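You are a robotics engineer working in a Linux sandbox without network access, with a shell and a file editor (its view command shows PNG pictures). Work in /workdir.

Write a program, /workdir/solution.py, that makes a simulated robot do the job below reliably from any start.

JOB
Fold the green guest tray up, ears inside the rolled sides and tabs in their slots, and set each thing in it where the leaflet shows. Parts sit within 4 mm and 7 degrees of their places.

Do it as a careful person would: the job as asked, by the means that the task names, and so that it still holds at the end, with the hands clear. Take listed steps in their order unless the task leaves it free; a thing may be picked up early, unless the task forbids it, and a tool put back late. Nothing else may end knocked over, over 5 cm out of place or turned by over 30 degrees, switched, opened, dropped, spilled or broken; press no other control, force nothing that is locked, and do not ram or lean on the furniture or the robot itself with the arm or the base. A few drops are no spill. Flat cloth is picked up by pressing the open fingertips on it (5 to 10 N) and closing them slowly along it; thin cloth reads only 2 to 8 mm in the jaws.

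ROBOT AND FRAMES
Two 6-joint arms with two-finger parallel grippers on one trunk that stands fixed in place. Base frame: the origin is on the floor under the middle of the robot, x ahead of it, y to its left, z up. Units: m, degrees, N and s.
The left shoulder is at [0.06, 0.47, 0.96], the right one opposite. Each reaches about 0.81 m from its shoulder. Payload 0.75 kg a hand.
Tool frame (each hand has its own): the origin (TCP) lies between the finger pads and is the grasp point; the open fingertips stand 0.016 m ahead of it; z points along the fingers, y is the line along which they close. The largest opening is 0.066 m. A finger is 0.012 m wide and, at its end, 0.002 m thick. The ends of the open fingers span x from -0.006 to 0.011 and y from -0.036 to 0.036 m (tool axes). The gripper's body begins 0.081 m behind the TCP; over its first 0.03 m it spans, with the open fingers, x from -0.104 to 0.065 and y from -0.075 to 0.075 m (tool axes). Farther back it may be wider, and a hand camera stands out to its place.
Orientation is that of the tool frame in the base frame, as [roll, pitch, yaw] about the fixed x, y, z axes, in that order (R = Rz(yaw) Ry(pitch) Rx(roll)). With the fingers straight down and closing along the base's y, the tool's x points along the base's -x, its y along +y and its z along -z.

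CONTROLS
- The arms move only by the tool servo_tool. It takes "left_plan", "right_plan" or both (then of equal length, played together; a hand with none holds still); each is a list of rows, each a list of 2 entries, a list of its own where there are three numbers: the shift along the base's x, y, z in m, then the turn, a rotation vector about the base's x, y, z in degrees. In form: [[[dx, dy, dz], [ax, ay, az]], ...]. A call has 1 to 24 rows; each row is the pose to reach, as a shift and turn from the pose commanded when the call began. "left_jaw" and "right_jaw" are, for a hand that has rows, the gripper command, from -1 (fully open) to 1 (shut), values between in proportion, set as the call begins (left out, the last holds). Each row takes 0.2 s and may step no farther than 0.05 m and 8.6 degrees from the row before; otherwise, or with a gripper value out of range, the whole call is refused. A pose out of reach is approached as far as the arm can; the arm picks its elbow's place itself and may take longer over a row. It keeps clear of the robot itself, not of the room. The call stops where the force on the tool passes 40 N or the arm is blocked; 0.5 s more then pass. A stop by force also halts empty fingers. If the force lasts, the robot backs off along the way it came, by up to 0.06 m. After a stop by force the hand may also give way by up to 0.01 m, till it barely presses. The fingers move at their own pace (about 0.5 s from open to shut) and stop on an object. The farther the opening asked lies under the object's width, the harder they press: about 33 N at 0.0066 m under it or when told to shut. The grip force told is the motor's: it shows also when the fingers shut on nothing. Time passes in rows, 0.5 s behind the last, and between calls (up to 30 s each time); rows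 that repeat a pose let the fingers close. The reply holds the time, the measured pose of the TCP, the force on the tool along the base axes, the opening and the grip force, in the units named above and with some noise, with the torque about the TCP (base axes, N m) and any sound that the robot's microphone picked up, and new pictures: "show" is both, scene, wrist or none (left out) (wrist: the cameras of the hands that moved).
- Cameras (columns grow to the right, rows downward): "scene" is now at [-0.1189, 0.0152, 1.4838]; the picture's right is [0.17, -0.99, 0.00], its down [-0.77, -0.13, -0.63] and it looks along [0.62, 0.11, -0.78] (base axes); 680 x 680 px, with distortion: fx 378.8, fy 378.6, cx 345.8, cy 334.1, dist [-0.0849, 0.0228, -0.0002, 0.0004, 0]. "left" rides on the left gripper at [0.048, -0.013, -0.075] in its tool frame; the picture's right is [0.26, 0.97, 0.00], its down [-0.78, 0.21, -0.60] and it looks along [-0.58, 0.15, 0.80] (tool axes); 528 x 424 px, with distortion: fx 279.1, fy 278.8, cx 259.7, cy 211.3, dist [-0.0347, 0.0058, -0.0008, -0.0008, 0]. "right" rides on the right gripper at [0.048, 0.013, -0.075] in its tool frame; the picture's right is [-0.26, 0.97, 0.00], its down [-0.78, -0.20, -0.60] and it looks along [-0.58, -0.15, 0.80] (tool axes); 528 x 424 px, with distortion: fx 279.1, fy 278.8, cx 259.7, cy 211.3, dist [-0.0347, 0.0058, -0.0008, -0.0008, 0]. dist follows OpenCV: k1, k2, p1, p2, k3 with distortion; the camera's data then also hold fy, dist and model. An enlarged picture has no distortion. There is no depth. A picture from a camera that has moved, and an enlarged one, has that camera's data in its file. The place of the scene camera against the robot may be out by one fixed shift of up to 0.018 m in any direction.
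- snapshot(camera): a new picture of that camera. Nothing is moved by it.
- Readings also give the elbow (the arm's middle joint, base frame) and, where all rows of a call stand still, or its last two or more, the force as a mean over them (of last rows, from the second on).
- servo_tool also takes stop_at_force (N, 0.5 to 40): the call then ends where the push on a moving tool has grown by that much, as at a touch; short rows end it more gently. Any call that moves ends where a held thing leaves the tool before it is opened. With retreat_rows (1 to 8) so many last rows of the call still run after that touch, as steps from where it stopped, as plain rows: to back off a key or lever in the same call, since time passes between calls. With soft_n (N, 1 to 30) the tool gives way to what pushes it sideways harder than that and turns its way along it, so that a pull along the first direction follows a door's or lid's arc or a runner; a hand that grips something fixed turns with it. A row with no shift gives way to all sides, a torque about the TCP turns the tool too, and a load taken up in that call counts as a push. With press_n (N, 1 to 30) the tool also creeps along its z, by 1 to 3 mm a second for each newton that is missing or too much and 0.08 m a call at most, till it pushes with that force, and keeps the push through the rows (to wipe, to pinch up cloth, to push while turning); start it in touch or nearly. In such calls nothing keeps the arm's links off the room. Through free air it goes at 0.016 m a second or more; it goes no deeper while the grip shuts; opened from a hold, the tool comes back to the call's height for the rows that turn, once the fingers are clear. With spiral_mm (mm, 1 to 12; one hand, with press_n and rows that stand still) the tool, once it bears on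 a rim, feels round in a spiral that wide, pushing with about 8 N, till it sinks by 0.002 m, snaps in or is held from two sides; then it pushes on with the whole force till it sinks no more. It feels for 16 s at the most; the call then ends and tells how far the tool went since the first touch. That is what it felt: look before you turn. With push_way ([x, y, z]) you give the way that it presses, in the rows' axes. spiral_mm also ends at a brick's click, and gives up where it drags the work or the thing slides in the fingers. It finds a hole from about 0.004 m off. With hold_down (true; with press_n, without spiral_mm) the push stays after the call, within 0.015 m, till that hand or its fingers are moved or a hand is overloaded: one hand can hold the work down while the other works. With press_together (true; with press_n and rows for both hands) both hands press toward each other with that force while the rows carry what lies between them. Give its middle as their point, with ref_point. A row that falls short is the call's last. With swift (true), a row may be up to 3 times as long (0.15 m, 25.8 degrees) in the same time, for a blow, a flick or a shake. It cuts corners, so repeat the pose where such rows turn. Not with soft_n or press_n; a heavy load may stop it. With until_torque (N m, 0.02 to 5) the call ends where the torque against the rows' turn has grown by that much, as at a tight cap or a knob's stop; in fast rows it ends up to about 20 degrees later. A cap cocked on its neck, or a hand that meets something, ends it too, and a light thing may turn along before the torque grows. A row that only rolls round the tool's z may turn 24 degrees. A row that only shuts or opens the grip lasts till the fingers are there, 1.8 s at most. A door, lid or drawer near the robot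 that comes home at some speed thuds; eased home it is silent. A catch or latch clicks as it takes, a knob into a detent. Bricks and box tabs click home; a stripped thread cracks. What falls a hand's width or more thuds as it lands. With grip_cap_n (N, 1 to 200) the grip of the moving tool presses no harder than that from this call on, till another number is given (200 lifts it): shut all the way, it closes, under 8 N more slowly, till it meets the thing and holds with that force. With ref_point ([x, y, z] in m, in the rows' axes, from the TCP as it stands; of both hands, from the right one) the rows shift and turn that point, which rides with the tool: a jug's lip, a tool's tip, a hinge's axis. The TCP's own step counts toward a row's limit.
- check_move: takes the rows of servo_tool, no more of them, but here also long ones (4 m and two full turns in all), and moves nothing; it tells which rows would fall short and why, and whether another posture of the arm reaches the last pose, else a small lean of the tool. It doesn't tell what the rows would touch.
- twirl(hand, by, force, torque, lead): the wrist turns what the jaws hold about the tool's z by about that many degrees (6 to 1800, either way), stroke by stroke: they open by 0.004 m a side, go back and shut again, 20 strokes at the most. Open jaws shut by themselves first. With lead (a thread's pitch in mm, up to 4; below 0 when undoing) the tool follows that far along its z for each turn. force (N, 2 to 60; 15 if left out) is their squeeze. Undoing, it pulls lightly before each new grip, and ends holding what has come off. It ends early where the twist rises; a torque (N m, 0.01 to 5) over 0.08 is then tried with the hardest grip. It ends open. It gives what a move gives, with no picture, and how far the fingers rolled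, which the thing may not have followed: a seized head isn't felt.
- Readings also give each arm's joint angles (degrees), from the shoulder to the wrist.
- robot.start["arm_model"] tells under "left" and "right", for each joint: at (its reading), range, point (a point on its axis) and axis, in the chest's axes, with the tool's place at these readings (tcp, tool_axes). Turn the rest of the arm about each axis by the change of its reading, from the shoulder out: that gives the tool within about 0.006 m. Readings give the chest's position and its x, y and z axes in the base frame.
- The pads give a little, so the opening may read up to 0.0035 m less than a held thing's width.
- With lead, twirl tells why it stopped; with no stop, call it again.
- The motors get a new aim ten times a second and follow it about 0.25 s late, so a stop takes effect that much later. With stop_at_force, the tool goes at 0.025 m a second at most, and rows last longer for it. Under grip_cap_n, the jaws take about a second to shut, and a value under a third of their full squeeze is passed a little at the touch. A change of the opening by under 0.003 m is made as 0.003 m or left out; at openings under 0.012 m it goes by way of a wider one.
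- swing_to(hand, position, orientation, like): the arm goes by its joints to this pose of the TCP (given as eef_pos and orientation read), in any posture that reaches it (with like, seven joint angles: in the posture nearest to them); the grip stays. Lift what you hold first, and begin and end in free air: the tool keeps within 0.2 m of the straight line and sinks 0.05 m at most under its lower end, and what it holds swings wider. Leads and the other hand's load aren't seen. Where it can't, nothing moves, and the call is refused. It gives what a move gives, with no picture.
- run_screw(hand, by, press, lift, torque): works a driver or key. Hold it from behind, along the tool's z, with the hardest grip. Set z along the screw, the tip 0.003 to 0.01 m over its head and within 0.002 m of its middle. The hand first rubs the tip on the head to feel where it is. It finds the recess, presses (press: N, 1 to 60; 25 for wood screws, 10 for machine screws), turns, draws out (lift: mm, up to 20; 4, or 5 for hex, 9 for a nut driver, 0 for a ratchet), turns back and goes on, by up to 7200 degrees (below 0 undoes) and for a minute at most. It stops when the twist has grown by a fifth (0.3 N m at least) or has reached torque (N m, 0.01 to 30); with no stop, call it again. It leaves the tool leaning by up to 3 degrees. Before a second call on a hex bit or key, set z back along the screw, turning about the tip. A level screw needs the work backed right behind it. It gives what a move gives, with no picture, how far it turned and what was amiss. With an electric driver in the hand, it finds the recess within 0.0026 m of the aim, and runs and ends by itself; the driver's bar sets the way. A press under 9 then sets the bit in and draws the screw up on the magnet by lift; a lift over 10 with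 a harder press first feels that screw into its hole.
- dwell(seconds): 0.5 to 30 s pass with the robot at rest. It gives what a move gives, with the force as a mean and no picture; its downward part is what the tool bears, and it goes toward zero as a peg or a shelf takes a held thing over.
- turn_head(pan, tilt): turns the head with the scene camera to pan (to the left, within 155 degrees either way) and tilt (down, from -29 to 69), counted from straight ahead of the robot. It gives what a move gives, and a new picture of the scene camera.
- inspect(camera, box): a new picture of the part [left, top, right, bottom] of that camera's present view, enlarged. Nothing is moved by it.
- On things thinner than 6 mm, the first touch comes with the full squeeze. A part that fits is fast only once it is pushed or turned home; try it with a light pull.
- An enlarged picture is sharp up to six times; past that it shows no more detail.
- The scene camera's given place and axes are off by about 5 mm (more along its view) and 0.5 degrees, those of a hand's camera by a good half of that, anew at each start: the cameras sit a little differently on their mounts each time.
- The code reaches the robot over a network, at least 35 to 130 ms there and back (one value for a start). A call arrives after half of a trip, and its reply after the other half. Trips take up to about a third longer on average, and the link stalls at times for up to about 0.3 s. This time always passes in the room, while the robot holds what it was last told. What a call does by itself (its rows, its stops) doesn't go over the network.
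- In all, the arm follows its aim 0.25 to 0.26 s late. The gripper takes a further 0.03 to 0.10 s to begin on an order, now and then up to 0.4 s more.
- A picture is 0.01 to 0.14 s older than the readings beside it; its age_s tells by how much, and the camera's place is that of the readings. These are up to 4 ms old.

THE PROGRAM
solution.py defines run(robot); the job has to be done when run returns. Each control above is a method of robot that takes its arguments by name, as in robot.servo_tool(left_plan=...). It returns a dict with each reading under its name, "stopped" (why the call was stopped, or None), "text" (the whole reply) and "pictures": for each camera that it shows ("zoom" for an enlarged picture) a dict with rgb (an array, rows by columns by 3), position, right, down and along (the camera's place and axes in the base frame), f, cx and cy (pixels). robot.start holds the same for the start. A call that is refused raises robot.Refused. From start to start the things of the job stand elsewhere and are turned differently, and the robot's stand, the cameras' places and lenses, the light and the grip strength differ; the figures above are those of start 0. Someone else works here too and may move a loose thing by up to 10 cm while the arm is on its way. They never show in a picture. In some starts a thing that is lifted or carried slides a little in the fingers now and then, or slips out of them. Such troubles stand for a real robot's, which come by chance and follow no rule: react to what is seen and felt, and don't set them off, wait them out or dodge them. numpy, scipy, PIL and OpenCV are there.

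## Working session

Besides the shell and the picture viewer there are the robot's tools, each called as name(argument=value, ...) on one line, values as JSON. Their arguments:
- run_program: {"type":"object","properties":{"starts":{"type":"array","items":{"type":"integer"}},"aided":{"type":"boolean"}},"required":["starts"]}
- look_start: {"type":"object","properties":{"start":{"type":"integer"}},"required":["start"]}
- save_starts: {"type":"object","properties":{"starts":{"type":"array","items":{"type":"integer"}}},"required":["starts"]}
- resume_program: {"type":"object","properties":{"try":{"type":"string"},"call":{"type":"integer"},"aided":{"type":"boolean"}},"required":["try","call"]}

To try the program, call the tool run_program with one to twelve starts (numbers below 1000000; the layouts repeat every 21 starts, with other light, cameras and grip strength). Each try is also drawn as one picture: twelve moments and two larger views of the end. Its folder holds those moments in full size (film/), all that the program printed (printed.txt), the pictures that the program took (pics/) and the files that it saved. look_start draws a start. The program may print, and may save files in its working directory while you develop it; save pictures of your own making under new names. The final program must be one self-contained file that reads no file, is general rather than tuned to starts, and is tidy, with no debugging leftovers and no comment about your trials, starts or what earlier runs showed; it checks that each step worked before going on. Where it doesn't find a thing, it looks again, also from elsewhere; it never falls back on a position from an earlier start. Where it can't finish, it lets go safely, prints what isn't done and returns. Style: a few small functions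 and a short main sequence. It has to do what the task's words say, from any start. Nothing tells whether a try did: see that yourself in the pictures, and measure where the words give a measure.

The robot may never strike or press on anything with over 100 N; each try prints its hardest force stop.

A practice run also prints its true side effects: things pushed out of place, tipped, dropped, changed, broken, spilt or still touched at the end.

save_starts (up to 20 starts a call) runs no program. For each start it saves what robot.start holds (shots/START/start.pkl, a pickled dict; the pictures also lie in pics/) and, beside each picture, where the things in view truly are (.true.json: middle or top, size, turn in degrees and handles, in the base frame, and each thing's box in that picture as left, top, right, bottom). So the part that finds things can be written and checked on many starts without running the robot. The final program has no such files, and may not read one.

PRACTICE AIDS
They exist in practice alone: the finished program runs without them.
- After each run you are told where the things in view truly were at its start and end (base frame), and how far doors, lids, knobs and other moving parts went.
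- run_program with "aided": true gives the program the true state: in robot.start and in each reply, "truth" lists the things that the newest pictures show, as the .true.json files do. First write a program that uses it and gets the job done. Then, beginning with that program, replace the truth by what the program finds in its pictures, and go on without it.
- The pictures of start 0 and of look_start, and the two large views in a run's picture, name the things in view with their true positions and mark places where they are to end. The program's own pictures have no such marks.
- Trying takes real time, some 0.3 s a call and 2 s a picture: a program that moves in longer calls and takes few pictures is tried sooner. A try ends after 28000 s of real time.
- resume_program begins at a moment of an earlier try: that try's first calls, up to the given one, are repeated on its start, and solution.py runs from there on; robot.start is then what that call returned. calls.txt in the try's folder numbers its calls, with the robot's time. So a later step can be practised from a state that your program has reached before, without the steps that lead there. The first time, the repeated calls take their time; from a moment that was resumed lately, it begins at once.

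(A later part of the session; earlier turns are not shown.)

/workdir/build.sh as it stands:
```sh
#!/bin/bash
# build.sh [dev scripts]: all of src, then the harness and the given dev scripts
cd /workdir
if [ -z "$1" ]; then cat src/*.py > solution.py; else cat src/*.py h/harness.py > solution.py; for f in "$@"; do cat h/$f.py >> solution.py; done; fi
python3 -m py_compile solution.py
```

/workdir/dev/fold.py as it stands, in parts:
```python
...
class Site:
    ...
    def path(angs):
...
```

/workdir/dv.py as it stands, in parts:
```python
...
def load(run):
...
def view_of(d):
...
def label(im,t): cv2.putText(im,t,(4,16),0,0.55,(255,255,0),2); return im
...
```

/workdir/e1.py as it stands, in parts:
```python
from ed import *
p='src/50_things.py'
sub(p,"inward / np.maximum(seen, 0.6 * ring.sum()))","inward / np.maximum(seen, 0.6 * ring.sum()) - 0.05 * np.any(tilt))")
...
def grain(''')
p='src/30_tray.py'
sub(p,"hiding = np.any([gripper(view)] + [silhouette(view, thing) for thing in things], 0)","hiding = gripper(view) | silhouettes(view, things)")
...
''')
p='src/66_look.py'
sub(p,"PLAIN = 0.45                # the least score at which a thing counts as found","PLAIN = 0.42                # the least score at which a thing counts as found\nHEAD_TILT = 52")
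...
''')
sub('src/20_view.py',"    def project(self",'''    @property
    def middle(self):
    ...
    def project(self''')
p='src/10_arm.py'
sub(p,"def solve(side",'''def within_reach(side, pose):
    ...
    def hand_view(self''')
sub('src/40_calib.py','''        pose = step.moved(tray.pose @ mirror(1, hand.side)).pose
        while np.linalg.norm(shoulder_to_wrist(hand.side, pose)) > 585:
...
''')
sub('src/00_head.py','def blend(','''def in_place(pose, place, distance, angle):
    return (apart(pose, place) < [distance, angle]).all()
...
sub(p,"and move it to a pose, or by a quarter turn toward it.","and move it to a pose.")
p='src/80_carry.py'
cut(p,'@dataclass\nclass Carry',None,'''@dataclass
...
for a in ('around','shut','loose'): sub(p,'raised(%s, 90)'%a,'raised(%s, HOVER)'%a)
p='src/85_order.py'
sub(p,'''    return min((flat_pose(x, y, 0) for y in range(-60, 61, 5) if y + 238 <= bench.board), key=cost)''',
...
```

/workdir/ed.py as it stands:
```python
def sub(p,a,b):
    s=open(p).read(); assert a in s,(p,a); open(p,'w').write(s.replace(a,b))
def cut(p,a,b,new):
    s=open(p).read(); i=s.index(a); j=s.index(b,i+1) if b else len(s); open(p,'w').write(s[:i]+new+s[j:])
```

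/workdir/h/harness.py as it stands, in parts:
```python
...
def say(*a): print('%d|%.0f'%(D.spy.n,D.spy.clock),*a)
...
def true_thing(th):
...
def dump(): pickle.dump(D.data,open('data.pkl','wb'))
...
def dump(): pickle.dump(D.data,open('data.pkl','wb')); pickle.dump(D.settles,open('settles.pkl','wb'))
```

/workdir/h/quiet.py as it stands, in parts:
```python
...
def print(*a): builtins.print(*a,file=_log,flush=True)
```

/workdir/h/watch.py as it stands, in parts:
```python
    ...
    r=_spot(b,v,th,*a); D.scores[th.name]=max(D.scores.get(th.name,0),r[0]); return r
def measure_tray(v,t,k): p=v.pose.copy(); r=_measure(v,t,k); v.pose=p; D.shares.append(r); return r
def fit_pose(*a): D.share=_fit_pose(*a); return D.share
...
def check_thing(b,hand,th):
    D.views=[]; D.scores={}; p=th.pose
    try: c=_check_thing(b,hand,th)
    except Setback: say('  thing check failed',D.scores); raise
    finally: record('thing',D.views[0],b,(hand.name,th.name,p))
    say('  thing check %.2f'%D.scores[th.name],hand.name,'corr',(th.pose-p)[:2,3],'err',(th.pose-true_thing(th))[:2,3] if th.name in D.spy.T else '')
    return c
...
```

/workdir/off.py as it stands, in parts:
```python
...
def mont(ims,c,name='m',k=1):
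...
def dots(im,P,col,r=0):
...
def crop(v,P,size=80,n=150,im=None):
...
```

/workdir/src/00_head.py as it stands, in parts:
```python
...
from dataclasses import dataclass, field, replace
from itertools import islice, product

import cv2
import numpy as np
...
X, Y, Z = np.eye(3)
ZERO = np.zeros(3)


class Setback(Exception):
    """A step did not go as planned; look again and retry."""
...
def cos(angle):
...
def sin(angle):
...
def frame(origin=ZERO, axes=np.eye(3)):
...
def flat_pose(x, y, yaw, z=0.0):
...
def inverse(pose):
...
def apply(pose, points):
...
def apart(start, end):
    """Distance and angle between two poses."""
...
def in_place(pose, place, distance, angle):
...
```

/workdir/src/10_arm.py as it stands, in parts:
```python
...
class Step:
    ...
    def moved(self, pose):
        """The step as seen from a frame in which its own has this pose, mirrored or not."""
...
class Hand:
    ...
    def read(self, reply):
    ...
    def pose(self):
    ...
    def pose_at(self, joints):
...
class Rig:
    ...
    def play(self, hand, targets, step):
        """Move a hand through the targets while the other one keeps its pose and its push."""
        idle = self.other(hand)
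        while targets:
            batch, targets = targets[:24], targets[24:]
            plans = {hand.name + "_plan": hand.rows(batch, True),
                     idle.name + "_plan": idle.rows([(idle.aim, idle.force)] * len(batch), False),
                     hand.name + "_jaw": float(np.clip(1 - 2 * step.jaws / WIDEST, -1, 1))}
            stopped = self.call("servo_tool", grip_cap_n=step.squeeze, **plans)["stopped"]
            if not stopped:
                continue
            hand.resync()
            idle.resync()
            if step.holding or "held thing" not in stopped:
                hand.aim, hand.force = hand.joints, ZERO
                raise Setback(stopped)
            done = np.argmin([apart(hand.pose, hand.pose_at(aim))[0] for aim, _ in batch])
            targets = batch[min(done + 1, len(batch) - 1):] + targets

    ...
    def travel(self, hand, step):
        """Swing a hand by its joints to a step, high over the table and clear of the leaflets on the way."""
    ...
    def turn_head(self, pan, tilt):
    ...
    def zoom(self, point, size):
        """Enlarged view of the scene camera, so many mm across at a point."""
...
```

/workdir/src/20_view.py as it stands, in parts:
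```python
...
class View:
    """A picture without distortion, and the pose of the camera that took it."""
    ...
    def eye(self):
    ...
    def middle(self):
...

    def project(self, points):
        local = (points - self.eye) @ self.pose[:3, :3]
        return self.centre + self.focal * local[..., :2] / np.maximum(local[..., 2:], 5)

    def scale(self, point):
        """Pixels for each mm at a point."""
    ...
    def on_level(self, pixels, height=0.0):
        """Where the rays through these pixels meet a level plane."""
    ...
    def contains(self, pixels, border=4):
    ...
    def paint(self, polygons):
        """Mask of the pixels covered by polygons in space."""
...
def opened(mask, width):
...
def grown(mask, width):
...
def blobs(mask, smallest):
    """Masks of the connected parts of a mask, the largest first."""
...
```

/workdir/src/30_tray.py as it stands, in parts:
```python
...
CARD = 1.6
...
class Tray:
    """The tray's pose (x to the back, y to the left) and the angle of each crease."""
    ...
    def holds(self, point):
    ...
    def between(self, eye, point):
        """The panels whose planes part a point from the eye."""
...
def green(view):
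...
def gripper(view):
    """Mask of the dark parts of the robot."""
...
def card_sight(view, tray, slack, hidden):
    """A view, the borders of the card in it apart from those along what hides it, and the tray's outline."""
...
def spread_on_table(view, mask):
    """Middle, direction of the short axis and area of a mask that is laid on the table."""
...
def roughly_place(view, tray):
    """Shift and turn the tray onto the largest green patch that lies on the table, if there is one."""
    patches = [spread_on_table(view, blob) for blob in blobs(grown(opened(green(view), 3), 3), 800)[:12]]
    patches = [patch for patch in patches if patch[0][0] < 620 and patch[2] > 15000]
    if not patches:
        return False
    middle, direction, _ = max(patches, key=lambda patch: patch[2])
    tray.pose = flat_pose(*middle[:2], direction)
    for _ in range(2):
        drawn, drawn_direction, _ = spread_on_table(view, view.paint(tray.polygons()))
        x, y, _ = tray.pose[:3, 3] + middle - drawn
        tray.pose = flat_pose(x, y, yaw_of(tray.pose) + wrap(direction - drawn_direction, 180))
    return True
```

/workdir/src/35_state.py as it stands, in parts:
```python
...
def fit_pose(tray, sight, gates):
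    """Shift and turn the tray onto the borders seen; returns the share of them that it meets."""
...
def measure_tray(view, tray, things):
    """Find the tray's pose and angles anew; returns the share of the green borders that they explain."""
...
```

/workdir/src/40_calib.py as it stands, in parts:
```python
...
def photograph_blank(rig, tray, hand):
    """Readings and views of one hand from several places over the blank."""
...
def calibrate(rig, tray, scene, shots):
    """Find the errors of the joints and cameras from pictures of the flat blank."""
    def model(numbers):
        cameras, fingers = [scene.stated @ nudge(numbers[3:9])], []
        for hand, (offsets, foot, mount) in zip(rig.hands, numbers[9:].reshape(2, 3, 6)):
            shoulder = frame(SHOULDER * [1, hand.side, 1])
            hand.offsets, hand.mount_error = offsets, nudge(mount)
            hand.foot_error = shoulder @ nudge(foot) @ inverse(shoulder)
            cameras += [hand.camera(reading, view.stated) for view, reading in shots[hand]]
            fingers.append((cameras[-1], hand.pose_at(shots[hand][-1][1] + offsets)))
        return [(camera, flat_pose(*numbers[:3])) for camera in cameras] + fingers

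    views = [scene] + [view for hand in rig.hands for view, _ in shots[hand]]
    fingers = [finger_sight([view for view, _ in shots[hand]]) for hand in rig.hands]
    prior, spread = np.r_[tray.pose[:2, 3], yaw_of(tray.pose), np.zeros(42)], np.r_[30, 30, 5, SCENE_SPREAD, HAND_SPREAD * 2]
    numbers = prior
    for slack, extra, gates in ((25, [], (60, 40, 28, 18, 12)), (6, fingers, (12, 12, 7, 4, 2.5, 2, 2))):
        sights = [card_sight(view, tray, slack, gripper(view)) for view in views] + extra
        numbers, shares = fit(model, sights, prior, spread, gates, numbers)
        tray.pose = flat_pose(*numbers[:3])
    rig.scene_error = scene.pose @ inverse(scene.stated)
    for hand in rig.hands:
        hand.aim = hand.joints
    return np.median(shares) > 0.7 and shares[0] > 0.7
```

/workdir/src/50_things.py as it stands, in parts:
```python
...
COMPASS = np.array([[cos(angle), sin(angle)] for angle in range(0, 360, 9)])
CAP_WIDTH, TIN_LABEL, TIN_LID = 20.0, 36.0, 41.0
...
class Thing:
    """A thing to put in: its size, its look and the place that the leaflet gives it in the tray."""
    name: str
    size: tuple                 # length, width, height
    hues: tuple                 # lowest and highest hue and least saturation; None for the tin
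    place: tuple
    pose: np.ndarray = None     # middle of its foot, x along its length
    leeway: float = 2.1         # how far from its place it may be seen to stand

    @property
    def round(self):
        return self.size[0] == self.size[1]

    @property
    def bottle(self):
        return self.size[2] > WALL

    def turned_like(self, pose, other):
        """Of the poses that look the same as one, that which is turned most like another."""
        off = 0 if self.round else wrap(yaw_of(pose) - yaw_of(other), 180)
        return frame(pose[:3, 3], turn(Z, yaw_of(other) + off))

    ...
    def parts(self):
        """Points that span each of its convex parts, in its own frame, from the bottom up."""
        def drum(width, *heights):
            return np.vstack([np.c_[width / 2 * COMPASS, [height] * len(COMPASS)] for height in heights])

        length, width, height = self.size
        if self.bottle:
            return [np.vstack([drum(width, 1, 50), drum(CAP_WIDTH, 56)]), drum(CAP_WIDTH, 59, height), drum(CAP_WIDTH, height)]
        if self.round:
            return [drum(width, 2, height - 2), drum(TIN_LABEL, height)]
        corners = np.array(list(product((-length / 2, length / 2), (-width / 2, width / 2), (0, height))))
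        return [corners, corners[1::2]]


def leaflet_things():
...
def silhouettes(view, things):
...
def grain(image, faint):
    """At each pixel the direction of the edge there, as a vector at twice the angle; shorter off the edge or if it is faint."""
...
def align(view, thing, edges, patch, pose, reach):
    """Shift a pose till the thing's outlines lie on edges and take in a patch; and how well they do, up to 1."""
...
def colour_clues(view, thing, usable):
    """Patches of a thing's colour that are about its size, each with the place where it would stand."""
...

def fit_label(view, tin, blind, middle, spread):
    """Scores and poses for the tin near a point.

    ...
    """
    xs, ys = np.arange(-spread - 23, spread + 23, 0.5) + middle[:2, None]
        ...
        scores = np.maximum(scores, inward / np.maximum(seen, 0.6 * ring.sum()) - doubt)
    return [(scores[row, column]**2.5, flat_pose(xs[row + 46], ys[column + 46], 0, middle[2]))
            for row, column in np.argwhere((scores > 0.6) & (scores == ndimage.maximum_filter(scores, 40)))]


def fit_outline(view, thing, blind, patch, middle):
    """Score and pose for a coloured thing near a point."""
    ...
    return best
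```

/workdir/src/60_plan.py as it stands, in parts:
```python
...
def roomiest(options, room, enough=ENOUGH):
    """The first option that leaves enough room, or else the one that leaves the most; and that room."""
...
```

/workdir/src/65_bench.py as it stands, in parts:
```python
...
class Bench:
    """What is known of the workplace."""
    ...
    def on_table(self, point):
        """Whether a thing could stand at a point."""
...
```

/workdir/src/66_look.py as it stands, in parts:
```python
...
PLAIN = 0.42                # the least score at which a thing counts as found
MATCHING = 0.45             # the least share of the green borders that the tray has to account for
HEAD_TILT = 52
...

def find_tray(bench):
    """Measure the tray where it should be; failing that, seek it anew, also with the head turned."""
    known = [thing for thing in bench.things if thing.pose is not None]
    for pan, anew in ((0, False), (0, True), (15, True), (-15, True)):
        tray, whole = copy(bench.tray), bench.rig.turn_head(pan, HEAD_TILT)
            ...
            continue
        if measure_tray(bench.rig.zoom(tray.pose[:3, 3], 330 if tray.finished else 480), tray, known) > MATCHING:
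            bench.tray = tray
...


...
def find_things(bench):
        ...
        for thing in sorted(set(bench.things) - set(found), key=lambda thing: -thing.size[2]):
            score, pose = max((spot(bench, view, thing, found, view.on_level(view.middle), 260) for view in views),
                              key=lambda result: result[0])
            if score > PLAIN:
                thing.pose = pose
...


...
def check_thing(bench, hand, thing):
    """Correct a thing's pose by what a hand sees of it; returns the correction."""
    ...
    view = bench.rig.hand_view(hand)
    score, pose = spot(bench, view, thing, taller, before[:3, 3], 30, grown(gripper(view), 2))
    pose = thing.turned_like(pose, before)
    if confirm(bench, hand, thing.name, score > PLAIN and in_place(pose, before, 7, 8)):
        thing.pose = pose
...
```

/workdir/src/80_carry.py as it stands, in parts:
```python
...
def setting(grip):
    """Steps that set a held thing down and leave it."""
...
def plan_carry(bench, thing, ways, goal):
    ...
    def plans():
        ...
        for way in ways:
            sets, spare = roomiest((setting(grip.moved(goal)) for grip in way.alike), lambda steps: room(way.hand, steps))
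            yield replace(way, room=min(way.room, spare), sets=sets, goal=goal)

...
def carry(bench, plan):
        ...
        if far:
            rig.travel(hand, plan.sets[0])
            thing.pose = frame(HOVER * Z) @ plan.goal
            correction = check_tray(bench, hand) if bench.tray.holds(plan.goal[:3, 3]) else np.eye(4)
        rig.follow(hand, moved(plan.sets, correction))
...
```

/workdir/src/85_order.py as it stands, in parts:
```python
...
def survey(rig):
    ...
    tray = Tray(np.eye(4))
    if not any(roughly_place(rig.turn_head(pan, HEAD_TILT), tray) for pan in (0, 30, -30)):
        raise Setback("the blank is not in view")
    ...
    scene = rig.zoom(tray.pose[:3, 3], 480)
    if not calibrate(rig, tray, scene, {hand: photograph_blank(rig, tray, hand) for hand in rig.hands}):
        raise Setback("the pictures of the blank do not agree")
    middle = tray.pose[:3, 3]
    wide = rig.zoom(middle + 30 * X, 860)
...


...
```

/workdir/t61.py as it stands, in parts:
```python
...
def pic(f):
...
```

```bash
cd /workdir && python3 - <<'E'
from ed import *
# carrying: always by the joints, least turn
sub('src/80_carry.py','''            sets, spare = roomiest((setting(grip.moved(goal)) for grip in way.alike), lambda steps: room(way.hand, steps))
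''','''            options = sorted((grip.moved(goal) for grip in way.alike), key=lambda grip: apart(grip.pose, way.takes[2].pose)[1])
            sets, spare = roomiest(map(setting, options), lambda steps: room(way.hand, steps))
''')
sub('src/80_carry.py','''        if far:
            rig.travel(hand, plan.sets[0])
            thing.pose''','''        rig.travel(hand, plan.sets[0])
        if far:
            thing.pose''')
sub('src/10_arm.py','''            if not stopped:
                continue
''','''            if not stopped and in_place(hand.pose, hand.pose_at(hand.aim), 40, 20):
                continue
            stopped = stopped or "the arm did not follow"
''')
# rough pose in two stages
sub('src/30_tray.py','''    patches = [spread_on_table(view, blob) for blob in blobs(grown(opened(green(view), 3), 3), 800)[:12]]
''','''    mask = grown(opened(green(view), 3), int(3 * view.scale(500 * X)))
    patches = [spread_on_table(view, blob) for blob in blobs(mask, 800)[:12]]
''')
sub('src/66_look.py','''def find_tray(bench):''','''def seek_tray(rig, tray, pan):
    """Find roughly where the tray lies, in the head's whole view and then in an enlarged one."""
    return roughly_place(rig.turn_head(pan, HEAD_TILT), tray) and roughly_place(rig.zoom(tray.pose[:3, 3], 640), tray)


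def find_tray(bench):''')
cut('src/66_look.py','''    for pan, anew in ((0, False)''','''        if measure_tray(''','''    bench.rig.turn_head(0, HEAD_TILT)
    for pan in (None, 0, 15, -15):
        tray = copy(bench.tray)
        if pan is not None and not seek_tray(bench.rig, tray, pan):
            continue
''')
sub('src/85_order.py','''    if not any(roughly_place(rig.turn_head(pan, HEAD_TILT), tray) for pan in (0, 30, -30)):''','''    if not any(seek_tray(rig, tray, pan) for pan in (0, 30, -30)):''')
sub('src/85_order.py','''    if not calibrate(rig, tray, scene, {hand: photograph_blank(rig, tray, hand) for hand in rig.hands}):
        raise Setback("the pictures of the blank do not agree")
''','''    if fit_pose(tray, card_sight(scene, tray, 40, gripper(scene)), (60, 40, 25, 15, 9, 6)) < MATCHING:
        raise Setback("what is in view is not the flat blank")
    calibrate(rig, tray, scene, {hand: photograph_blank(rig, tray, hand) for hand in rig.hands})
''')
sub('src/40_calib.py','''    rig.scene_error = scene.pose @ inverse(scene.stated)
    for hand in rig.hands:
        hand.aim = hand.joints
    return np.median(shares) > 0.7 and shares[0] > 0.7
''','''    if min(shares[0], *np.median(shares[1:len(views)].reshape(2, -1), 1)) < 0.7:
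        model(prior)
        raise Setback("the pictures of the blank do not agree")
    rig.scene_error = scene.pose @ inverse(scene.stated)
    for hand in rig.hands:
        hand.aim = hand.joints
''')
E
grep -n "def spot" -A18 src/66_look.py | head -5
cat > t64.py <<'E'
exec(open('dv.py').read())
import re
E=[]
for f in sorted(glob.glob('runs/06[89]_start*/log.txt')):
    e=[]
    for l in open(f):
        m=re.search(r'(\w+) seen \((.*?)\) true \((.*?)\)',l)
        if m: s,t=[np.array(m.group(k).split(),float) for k in (2,3)]; e.append(t-s); E.append((m.group(1),*(t-s),*t))
    if e: print(f[5:16],len(e),np.mean(e,0),np.std(e,0))
for n in sorted(set(e[0] for e in E)):
    A=np.array([e[1:] for e in E if e[0]==n]); print(n,len(A),'true-seen',A[:,:3].mean(0),A[:,:3].std(0),'true',A[:,3:].mean(0),A[:,3:].std(0))
E
python3 t64.py
```

```text
8:def spot(bench, view, thing, others, middle, spread, blind=False):
9-    """How plainly a thing shows among others within a spread round a point of the table, and its pose there."""
10-    pixels = np.dstack(np.indices(view.rgb.shape[:2])[::-1])
11-    blind = blind | silhouettes(view, others) | ~view.contains(pixels, 2)
12-    if thing.hues:
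068_start11 7 [ 0.03  0.26 -0.17] [0.31 0.44 0.27]
068_start13 6 [ 0.27  1.12 -0.1 ] [0.5  0.64 0.14]
068_start4/ 5 [0.3  1.02 0.1 ] [0.5  0.55 0.13]
068_start7/ 5 [ 0.22 -0.06  0.06] [0.44 1.07 0.17]
068_start9/ 9 [ 0.54  0.04 -0.21] [0.32 0.69 0.33]
069_start21 7 [ 0.09  0.16 -0.13] [0.34 0.39 0.49]
069_start22 5 [ 0.7  -0.4  -0.38] [0.32 0.65 0.66]
069_start33 9 [0.62 0.19 0.1 ] [0.68 0.76 0.28]
069_start35 7 [ 0.01  0.16 -0.43] [1.3  0.82 0.56]
069_start37 5 [ 0.78 -0.9  -0.18] [0.38 0.58 0.27]
069_start39 7 [1.   0.79 0.36] [0.36 0.31 0.57]
069_start40 4 [0.8  0.35 0.  ] [0.16 0.47 0.  ]
box 15 true-seen [ 0.51  0.02 -0.21] [0.4  0.66 0.81] true [ 0.63  0.23 -0.47] [1.66 1.49 0.62]
lotion 15 true-seen [0.5  0.37 0.  ] [0.51 0.55 0.  ] true [0.49 0.23 0.  ] [1.38 0.67 0.  ]
mouthwash 17 true-seen [0.56 0.02 0.  ] [0.46 0.71 0.  ] true [1.31 0.48 0.  ] [1.45 1.47 0.  ]
soap 13 true-seen [ 0.48 -0.1  -0.24] [0.59 0.88 0.55] true [ 0.12 -0.96 -0.15] [1.12 2.13 0.53]
tin 16 true-seen [0.14 0.82 0.  ] [1.   0.89 0.  ] true [0.45 0.82 0.  ] [1.73 1.52 0.  ]
```

```bash
cd /workdir && cat > t65.py <<'E'
exec(open('dv.py').read())
ims=[]
for run in sys.argv[1:]:
  out={}
  for d in load(run):
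    if d['kind']!='scene' or len(d['clicked'])<2: continue
    B,T=Tray(*d['belief']),Tray(*d['tray'])
    for n,p in d['believed'].items():
        if B.holds(p[:3,3]):
            e=(inverse(T.pose)@d['things'][n])[:2,3]-(inverse(B.pose)@p)[:2,3]
            out.setdefault((d['run'],n),[]).append(e)
            if np.linalg.norm(e)>2.0:
                v=view_of(d); im=v.rgb.copy(); th=[t for t in leaflet_things() if t.name==n][0]
                c=crop(v,apply(p,10*Z),70,300); w=v.focal[0]*70/((apply(p,10*Z)-v.eye)@v.pose[:3,2]); u=v.project(apply(p,10*Z))
                for P,col in((p,(255,0,255)),(B.pose@inverse(T.pose)@d['things'][n],(255,0,0))): dots(c,(v.project(apply(P,th.parts()[-1]))-u)*300/int(w)+149.5,col)
                ims.append(label(c,'%s %d %s'%(d['run'][4:],d['n'],e)))
  for k,e in out.items():
    if np.linalg.norm(e,axis=1).max()>1.7: print(k,np.array(e).round(1).tolist())
mont(ims[:20],5)
E
python3 t65.py 068 069
```

```text
('068_start13', 'lip balm tin') [[-2.4, -0.4], [-2.4, -0.9], [-2.4, -0.3], [-2.4, -0.3], [-2.4, -0.3], [-0.7, -0.0], [-0.9, -0.2], [-0.9, -0.2]]
('068_start13', 'mouthwash') [[-0.6, 0.1], [-0.6, 0.1], [-0.5, 0.1], [-1.1, 1.2], [-1.3, 0.9], [-1.8, 0.9]]
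('068_start4', 'lip balm tin') [[-1.9, 0.1], [-1.8, 0.1], [-1.8, 0.1], [-1.8, 0.1], [-2.0, -0.3], [-2.2, 0.1]]
('068_start7', 'lip balm tin') [[-1.8, 0.1], [-1.7, 0.2], [-1.2, 0.1], [-1.8, -0.4], [-1.4, 0.1]]
('068_start9', 'lip balm tin') [[-0.7, 0.3], [-0.7, 0.8], [-0.8, 1.2], [-0.6, 1.3], [-0.7, 0.8], [-1.6, -0.4], [-1.7, -0.4], [-1.7, -0.9], [-1.6, -0.8]]
('069_start21', 'hand lotion') [[-0.4, 0.4], [-0.7, 0.1], [-0.3, 0.3], [-0.5, 0.3], [-1.8, 0.3], [-1.6, 0.3]]
('069_start22', 'guest soap') [[1.5, 0.9]]
('069_start33', 'lip balm tin') [[-1.7, -1.0], [-1.3, 0.9], [-1.5, 0.8], [-1.6, 0.7], [-1.3, 0.9], [-1.4, 0.9], [-1.3, 0.9], [-1.4, 0.9], [-1.3, 0.9]]
('069_start35', 'lip balm tin') [[1.3, -3.1], [1.4, -3.1], [1.3, -3.2], [1.4, -3.0], [1.3, -3.2], [1.3, -3.1], [1.3, -3.0]]
('069_start37', 'guest soap') [[1.6, 1.4]]
('069_start39', 'lip balm tin') [[-1.1, 1.4], [-0.6, 0.9], [-0.5, 0.9], [-0.5, 0.8], [-0.4, 0.8], [-0.4, 0.8], [-0.7, 0.9], [-0.9, 0.9]]
('069_start39', 'hand lotion') [[-1.2, 1.2], [-0.8, 1.1], [-0.5, 1.0], [-0.5, 1.0], [-0.8, 1.3], [-1.3, 1.2]]
('069_start39', 'mouthwash') [[-0.9, 1.4], [-0.8, 1.4], [-1.2, 1.5], [-1.8, 1.5]]
('069_start40', 'mouthwash') [[0.0, 1.1], [8.1, -8.5]]
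```

View /workdir/pics/m.png

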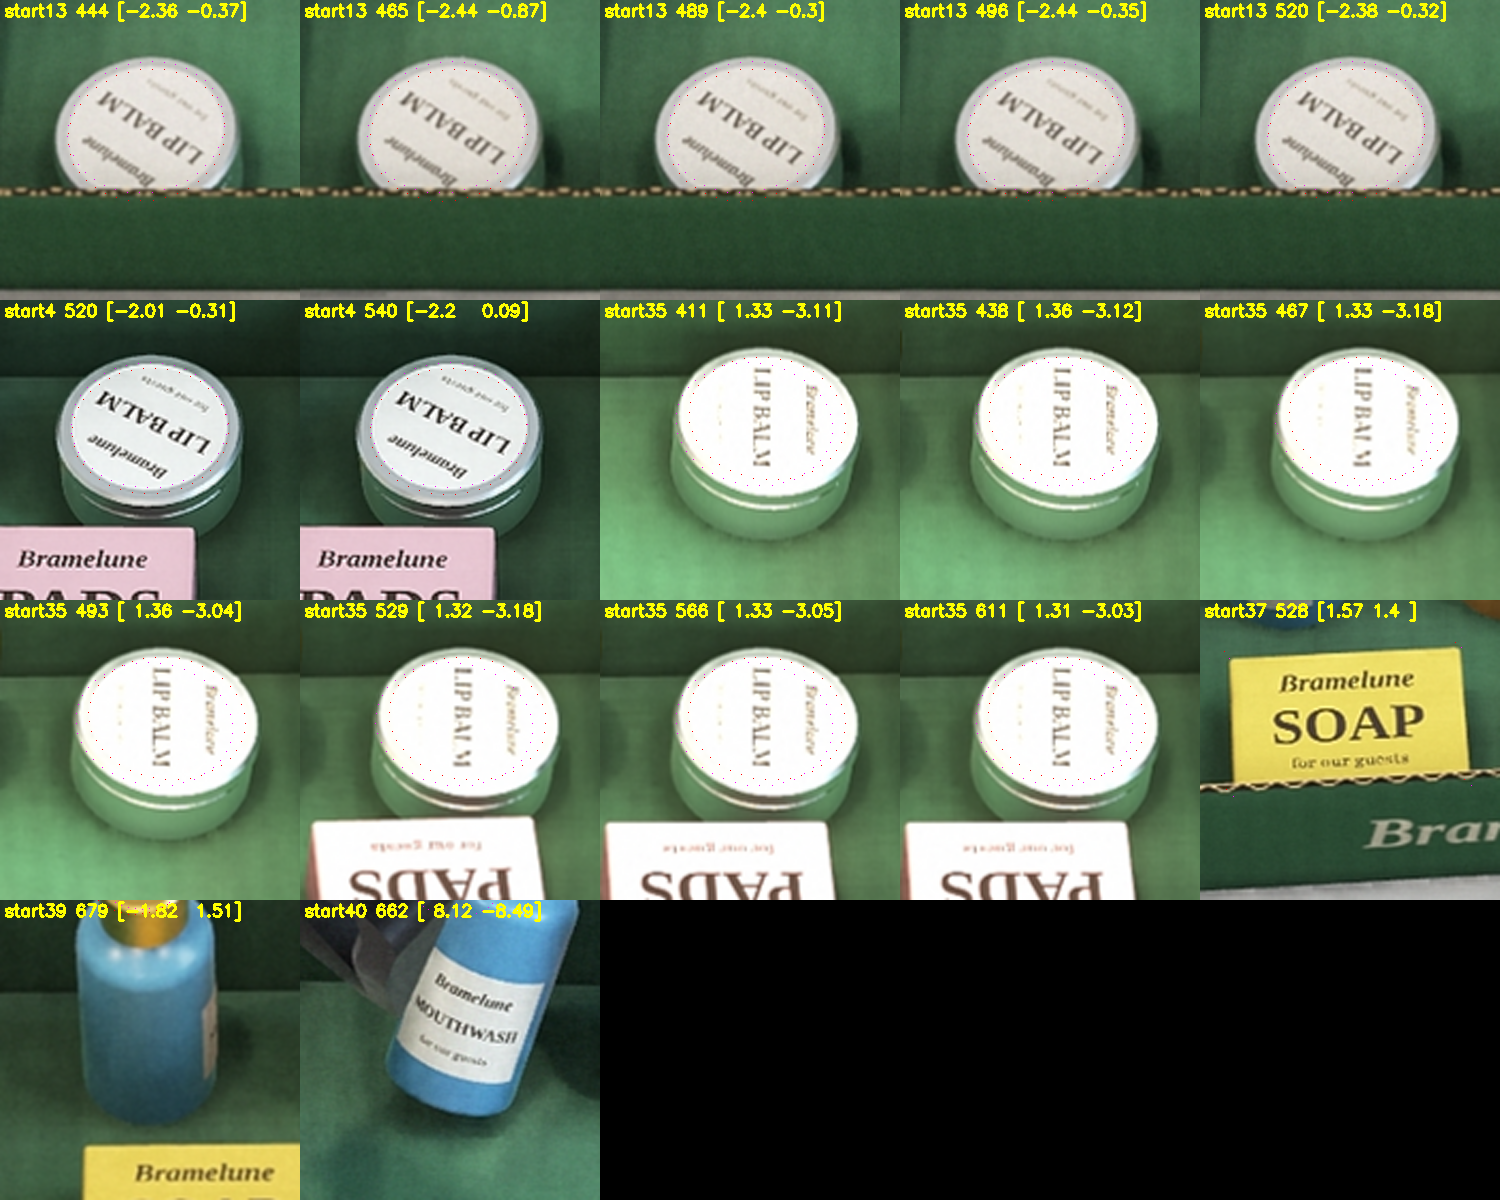

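```bash
cd /workdir && cat > t66.py <<'E'
exec(open('dv.py').read())
import os
if not os.path.exists('tins.pkl'):
    S=[]
    for run in ('066','067','068','069'):
        seen={}
        for d in load(run):
            if d['kind']!='scene' or len(d['clicked'])<2 or 'believed' not in d: continue
            p=d['believed']['lip balm tin']
            if not Tray(*d['belief']).holds(p[:3,3]): continue
            seen.setdefault(d['run'],[]).append(d)
        for v in seen.values(): S+=[v[0],v[-1]]
    pickle.dump(S,open('tins.pkl','wb'))
S=pickle.load(open('tins.pkl','rb'))
def drum(width,*heights): return np.vstack([np.c_[width/2*COMPASS,[h]*len(COMPASS)] for h in heights])
V={'a':[drum(43,2,18),drum(36,20)],'b':[drum(42,20),drum(36,20)],'c':[drum(41,20),drum(36,20.5)],'d':[drum(42,2,19),drum(41,20),drum(36,20.5)],'e':[drum(43,13,19),drum(36,20.5)]}
R={k:[] for k in ['old',*V]}
for d in S:
    v=view_of(d); things=leaflet_things()
    for t in things: t.pose=d['believed'][t.name]
    th=things[0]; B,T=Tray(*d['belief']),Tray(*d['tray']); p=th.pose
    P=B.pose@inverse(T.pose)@d['things'][th.name]
    blind=silhouettes(v,things[1:])|grown(v.paint(B.between(v.eye,p[:3,3]+12*Z)),2)
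    edges=grain(np.log(v.rgb+10),0.025)*~blind[...,None]
    R['old'].append([0,*(p-P)[:2,3]])
    for k,parts in V.items():
        th.parts=lambda:parts
        s,q=align(v,th,edges,None,p,5); R[k].append([s,*(q-P)[:2,3]])
for k,r in R.items():
    r=np.array(r); print(k,len(r),'min score %.2f'%r[:,0].min(),'mean',r.mean(0),'sd',r[:,1:].std(0),'max',np.abs(r[:,1:]).max(0))
E
python3 t66.py
```

```text
Traceback (most recent call last):
  File "/workdir/t66.py", line 8, in <module>
    if d['kind']!='scene' or len(d['clicked'])<2 or 'believed' not in d: continue
                                 ~^^^^^^^^^^^
KeyError: 'clicked'
```

```bash
cd /workdir && sed -i "s/len(d\['clicked'\])<2 or 'believed' not in d/'believed' not in d or len(d.get('clicked',()))<2/" t66.py && python3 t66.py
```

```text
old 24 min score 0.00 mean [0.   0.83 0.12] sd [0.96 1.03] max [2.36 3.09]
a 24 min score 0.41 mean [ 0.66  0.83 -0.37] sd [0.56 0.47] max [1.86 1.34]
b 24 min score 0.50 mean [ 0.69  0.08 -0.31] sd [0.58 0.45] max [1.02 1.17]
c 24 min score 0.38 mean [ 0.64  0.33 -0.33] sd [0.58 0.45] max [1.38 1.21]
d 24 min score 0.46 mean [ 0.68  0.43 -0.33] sd [0.53 0.45] max [1.41 1.28]
e 24 min score 0.40 mean [ 0.65  0.35 -0.38] sd [0.56 0.43] max [1.36 1.21]
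```

```bash
cd /workdir && python3 - <<'E'
import cv2,numpy as np
rng=np.random.default_rng(0); E=[]
a=np.radians(np.arange(0,360,9))
for k in range(300):
    c=50+rng.random(2); P=c+np.c_[30*np.cos(a),22*np.sin(a)]
    m=np.zeros((100,100),np.uint8); cv2.fillPoly(m,[np.round(P*16).astype(np.int32)],1,shift=4)
    E.append([*(np.argwhere(m).mean(0)[::-1]-c),(m.sum()-np.pi*660)/165])
print(np.mean(E,0),cv2.__version__)
E
```

```text
[0.05353864 0.03310534 0.40902333] 4.12.0
```

```bash
cd /workdir && python3 - <<'E'
from ed import *
sub('src/50_things.py','return [drum(width, 2, height - 2), drum(TIN_LABEL, height)]','return [drum(width - 1, height), drum(TIN_LABEL, height)]')
cut('src/50_things.py','def fit_outline(',None,'''def fit_outline(view, thing, blind, pose, patch=None):
    """Score and pose for a thing near a pose."""
    edges, best = grain(np.log(view.rgb + 10), 0.025) * ~blind[..., None], (0, pose)
    for reach, turns in ((22, range(0, 180, 6)), (6, range(-4, 5, 2)), (2, np.arange(-1.5, 1.6, 0.5))):
        poses = [best[1] @ flat_pose(0, 0, yaw) for yaw in ([0] if thing.round else turns)]
        best = max((align(view, thing, edges, patch, pose, reach) for pose in poses), key=first)
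    return best


''')
sub('src/00_head.py','from itertools import islice, product\n','from itertools import islice, product\nfrom operator import itemgetter\n')
sub('src/00_head.py','ZERO = np.zeros(3)\n','ZERO = np.zeros(3)\nby_score = itemgetter(0)\n')
sub('src/50_things.py','key=first)','key=by_score)')
cut('src/66_look.py','PLAIN = ','MATCHING','''PLAIN, FAINT = 0.42, 0.3    # the least scores at which a thing counts as found, and as still there
''')
cut('src/66_look.py','def spot(','def seek_tray','''def screened(view, tray, point):
    """Mask of the panels that may hide a thing standing at a point."""
    return grown(view.paint(tray.between(view.eye, point + 12 * Z)), 2)


def spot(bench, view, thing, others):
    """How plainly a thing shows among others, and its pose there."""
    blind, found = silhouettes(view, others) | ~view.contains(view.pixels, 2), [(0, thing.pose)]
    if thing.hues:
        x, y, _ = np.moveaxis(view.on_level(view.pixels), 2, 0)
        clues = colour_clues(view, thing, ~blind & (x > bench.edge - 5) & (y < bench.board))
    else:
        clues = [(point, None) for _, point in labels(view, thing, blind, view.on_level(view.middle), 260)]
    for point, patch in clues:
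        if not bench.on_table(point):
            continue
        hidden, point = blind | screened(view, bench.tray, point), point + CARD * Z * bench.tray.holds(point)
        score, pose = fit_outline(view, thing, hidden, frame(point), patch)
        found += [(score, pose)] if thing.hues else [(score, pose) for score, _ in labels(view, thing, hidden, point, 5)]
    return max(found, key=by_score)


''')
sub('src/66_look.py','''            score, pose = max((spot(bench, view, thing, found, view.on_level(view.middle), 260) for view in views),
                              key=lambda result: result[0])
''','''            score, pose = max((spot(bench, view, thing, found) for view in views), key=by_score)
''')
cut('src/66_look.py','    score, pose = spot(bench, view, thing, taller','    pose = thing.turned_like','''    hidden = silhouettes(view, taller) | screened(view, bench.tray, before[:3, 3]) | grown(gripper(view), 2)
    score, pose = fit_outline(view, thing, hidden | ~view.contains(view.pixels, 2), before)
''')
sub('src/66_look.py','score > PLAIN and in_place(pose, before, 7, 8)','score > FAINT and in_place(pose, before, 7, 8)')
sub('src/20_view.py','''    def project(self, points):''','''    @property
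    def pixels(self):
        return np.dstack(np.indices(self.rgb.shape[:2])[::-1])

    def project(self, points):''')
sub('src/50_things.py','def fit_label(view, tin, blind, middle, spread):\n    """Scores and poses for the tin near a point.','def labels(view, tin, blind, middle, spread):\n    """Scores and places for the tin near a point.')
sub('src/50_things.py','flat_pose(xs[row + 46], ys[column + 46], 0, middle[2]))','np.array([xs[row + 46], ys[column + 46], middle[2]]))')
E
grep -n "labels" src/*.py
cat > t67.py <<'E'
# offline test of find_things and check_thing on recorded views
exec(open('dv.py').read())
class R:
    def __init__(s,v): s.v=v
    def hand_view(s,h): return s.v
def bench_of(d):
    things=leaflet_things()
    for t in things: t.pose=d['believed'][t.name]
    return Bench(None,Tray(*d['belief']),things,*d['room'])
mode=sys.argv[1]; out={}
for run in sys.argv[2:]:
  D=load(run)
  for k,d in enumerate(D):
    if mode=='hand' and d['kind']=='thing':
        hand,name,p=d['extra']; b=bench_of(d); b.rig=R(view_of(d)); th=[t for t in b.things if t.name==name][0]; th.pose=p
        try: check_thing(b,hand,th); out.setdefault(name,[]).append((th.pose-d['things'][name])[:2,3])
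        except Setback: print(d['run'],d['n'],name,'failed',(d['things'][name]-p)[:2,3],flush=True)
    if mode=='head' and d['kind']=='scene' and (k%5==0):
        b=bench_of(d); views=[view_of(e) for e in D[k+1:k+3] if e['kind']=='tile']; found=[]
        for th in sorted(b.things,key=lambda t:-t.size[2]):
            s,p=max((spot(b,v,th,found) for v in views),key=by_score); th.pose=p; found.append(th); e=(p-d['things'][th.name])[:2,3]
            out.setdefault(th.name,[]).append([s,*e])
            if s<0.47 or np.linalg.norm(e)>3: print(d['run'],d['n'],th.name,'%.2f'%s,e,flush=True)
for n,e in out.items(): print(n,len(e),np.mean(e,0),np.std(e,0))
E
(python3 t67.py hand 069 > /tmp/a.txt 2>&1 &  python3 t67.py head 069_start2 069_start3 > /tmp/b.txt 2>&1; wait); cat /tmp/a.txt /tmp/b.txt
```

```text
src/20_view.py:72:    _, labels, stats, _ = cv2.connectedComponentsWithStats(mask.astype(np.uint8), connectivity=4)
src/20_view.py:74:    return [labels == index + 1 for index in np.argsort(-areas) if areas[index] >= smallest]
src/50_things.py:119:def labels(view, tin, blind, middle, spread):
src/66_look.py:20:        clues = [(point, None) for _, point in labels(view, thing, blind, view.on_level(view.middle), 260)]
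src/66_look.py:26:        found += [(score, pose)] if thing.hues else [(score, pose) for score, _ in labels(view, thing, hidden, point, 5)]
069_start22 94 cotton pad box failed [-45.96  16.3 ]
mouthwash 14 [-0.62  0.19] [1.39 0.9 ]
lip balm tin 17 [-0.09 -0.02] [1.6  0.88]
hand lotion 11 [0.45 0.53] [1.56 0.54]
cotton pad box 13 [-0.35  0.44] [1.05 0.76]
guest soap 7 [0.27 0.55] [1.22 0.87]
069_start39 295 cotton pad box 0.68 [-3.05 -0.01]
069_start39 464 cotton pad box 0.69 [-3.1  -0.01]
069_start39 499 cotton pad box 0.68 [-3.25  0.07]
hand lotion 30 [ 0.57 -0.23 -0.25] [0.05 0.82 0.61]
mouthwash 30 [ 0.61 -0.28  0.59] [0.03 1.14 0.6 ]
cotton pad box 30 [ 0.61 -0.54  0.35] [0.04 1.19 0.49]
guest soap 30 [ 0.72 -0.68 -0.46] [0.05 0.91 0.49]
lip balm tin 30 [ 0.86 -0.21 -0.14] [0.05 0.76 0.4 ]
```

```bash
cd /workdir && sed -i 's/def labels(/def label_clues(/; s/ in labels(/ in label_clues(/' src/50_things.py src/66_look.py && python3 - <<'E'
from ed import *
sub('h/watch.py','''def measure_tray(v,t,k)''','''_fo=fit_outline
def fit_outline(*a): r=_fo(*a); D.last=r[0]; return r
def measure_tray(v,t,k)''')
sub('h/watch.py',"say('  thing check failed',D.scores)","say('  thing check failed %.2f'%D.last,(true_thing(th)-p)[:2,3] if th.name in D.spy.T else '')")
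sub('h/watch.py',"%D.scores[th.name],hand.name","%D.last,hand.name")
E
sed -i 's/if ok/if ok/' t61.py; ./build.sh watch quiet && python3 - <<'E'
exec(open('/workdir/t61.py').read().split("def recal")[0])
for run in sorted(glob.glob('runs/06[89]_start*')):
    fs=[f for f in sorted(glob.glob(run+'/pics/*.png')) if '/000_' not in f]
    tray=Tray(np.eye(4)); whole=View(pic(fs[0])); roughly_place(whole,tray); a=tray.pose.copy()
    scene=View(pic([f for f in fs if 'zoom' in f][0])); roughly_place(scene,tray); b=tray.pose.copy()
    s=fit_pose(tray, card_sight(scene, tray, 40, gripper(scene)), (60, 40, 25, 15, 9, 6))
    print(run,apart(a,tray.pose),apart(b,tray.pose),round(s,2))
E
```

```text
runs/068_start1 [2.53 0.15] [0.71 0.14] 0.95
runs/068_start11 [2.63 0.47] [0.42 0.13] 0.96
runs/068_start13 [2.05 0.42] [0.63 0.03] 0.96
runs/068_start4 [1.46 0.02] [0.56 0.15] 0.95
runs/068_start7 [0.7  0.02] [0.86 0.28] 0.95
runs/068_start9 [2.71 0.15] [2.02 0.06] 0.96
runs/069_start21 [2.47 0.38] [0.9  0.06] 0.98
runs/069_start22 [1.81 0.09] [0.21 0.11] 0.94
runs/069_start31 [3.05 0.22] [1.89 0.07] 0.98
runs/069_start33 [1.38 0.14] [1.45 0.03] 0.95
runs/069_start35 [1.45 0.09] [1.01 0.15] 0.96
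runs/069_start37 [1.07 0.39] [1.63 0.05] 0.93
runs/069_start39 [2.1  0.03] [1.14 0.06] 0.95
runs/069_start40 [1.6  0.63] [0.3  0.34] 0.96
```

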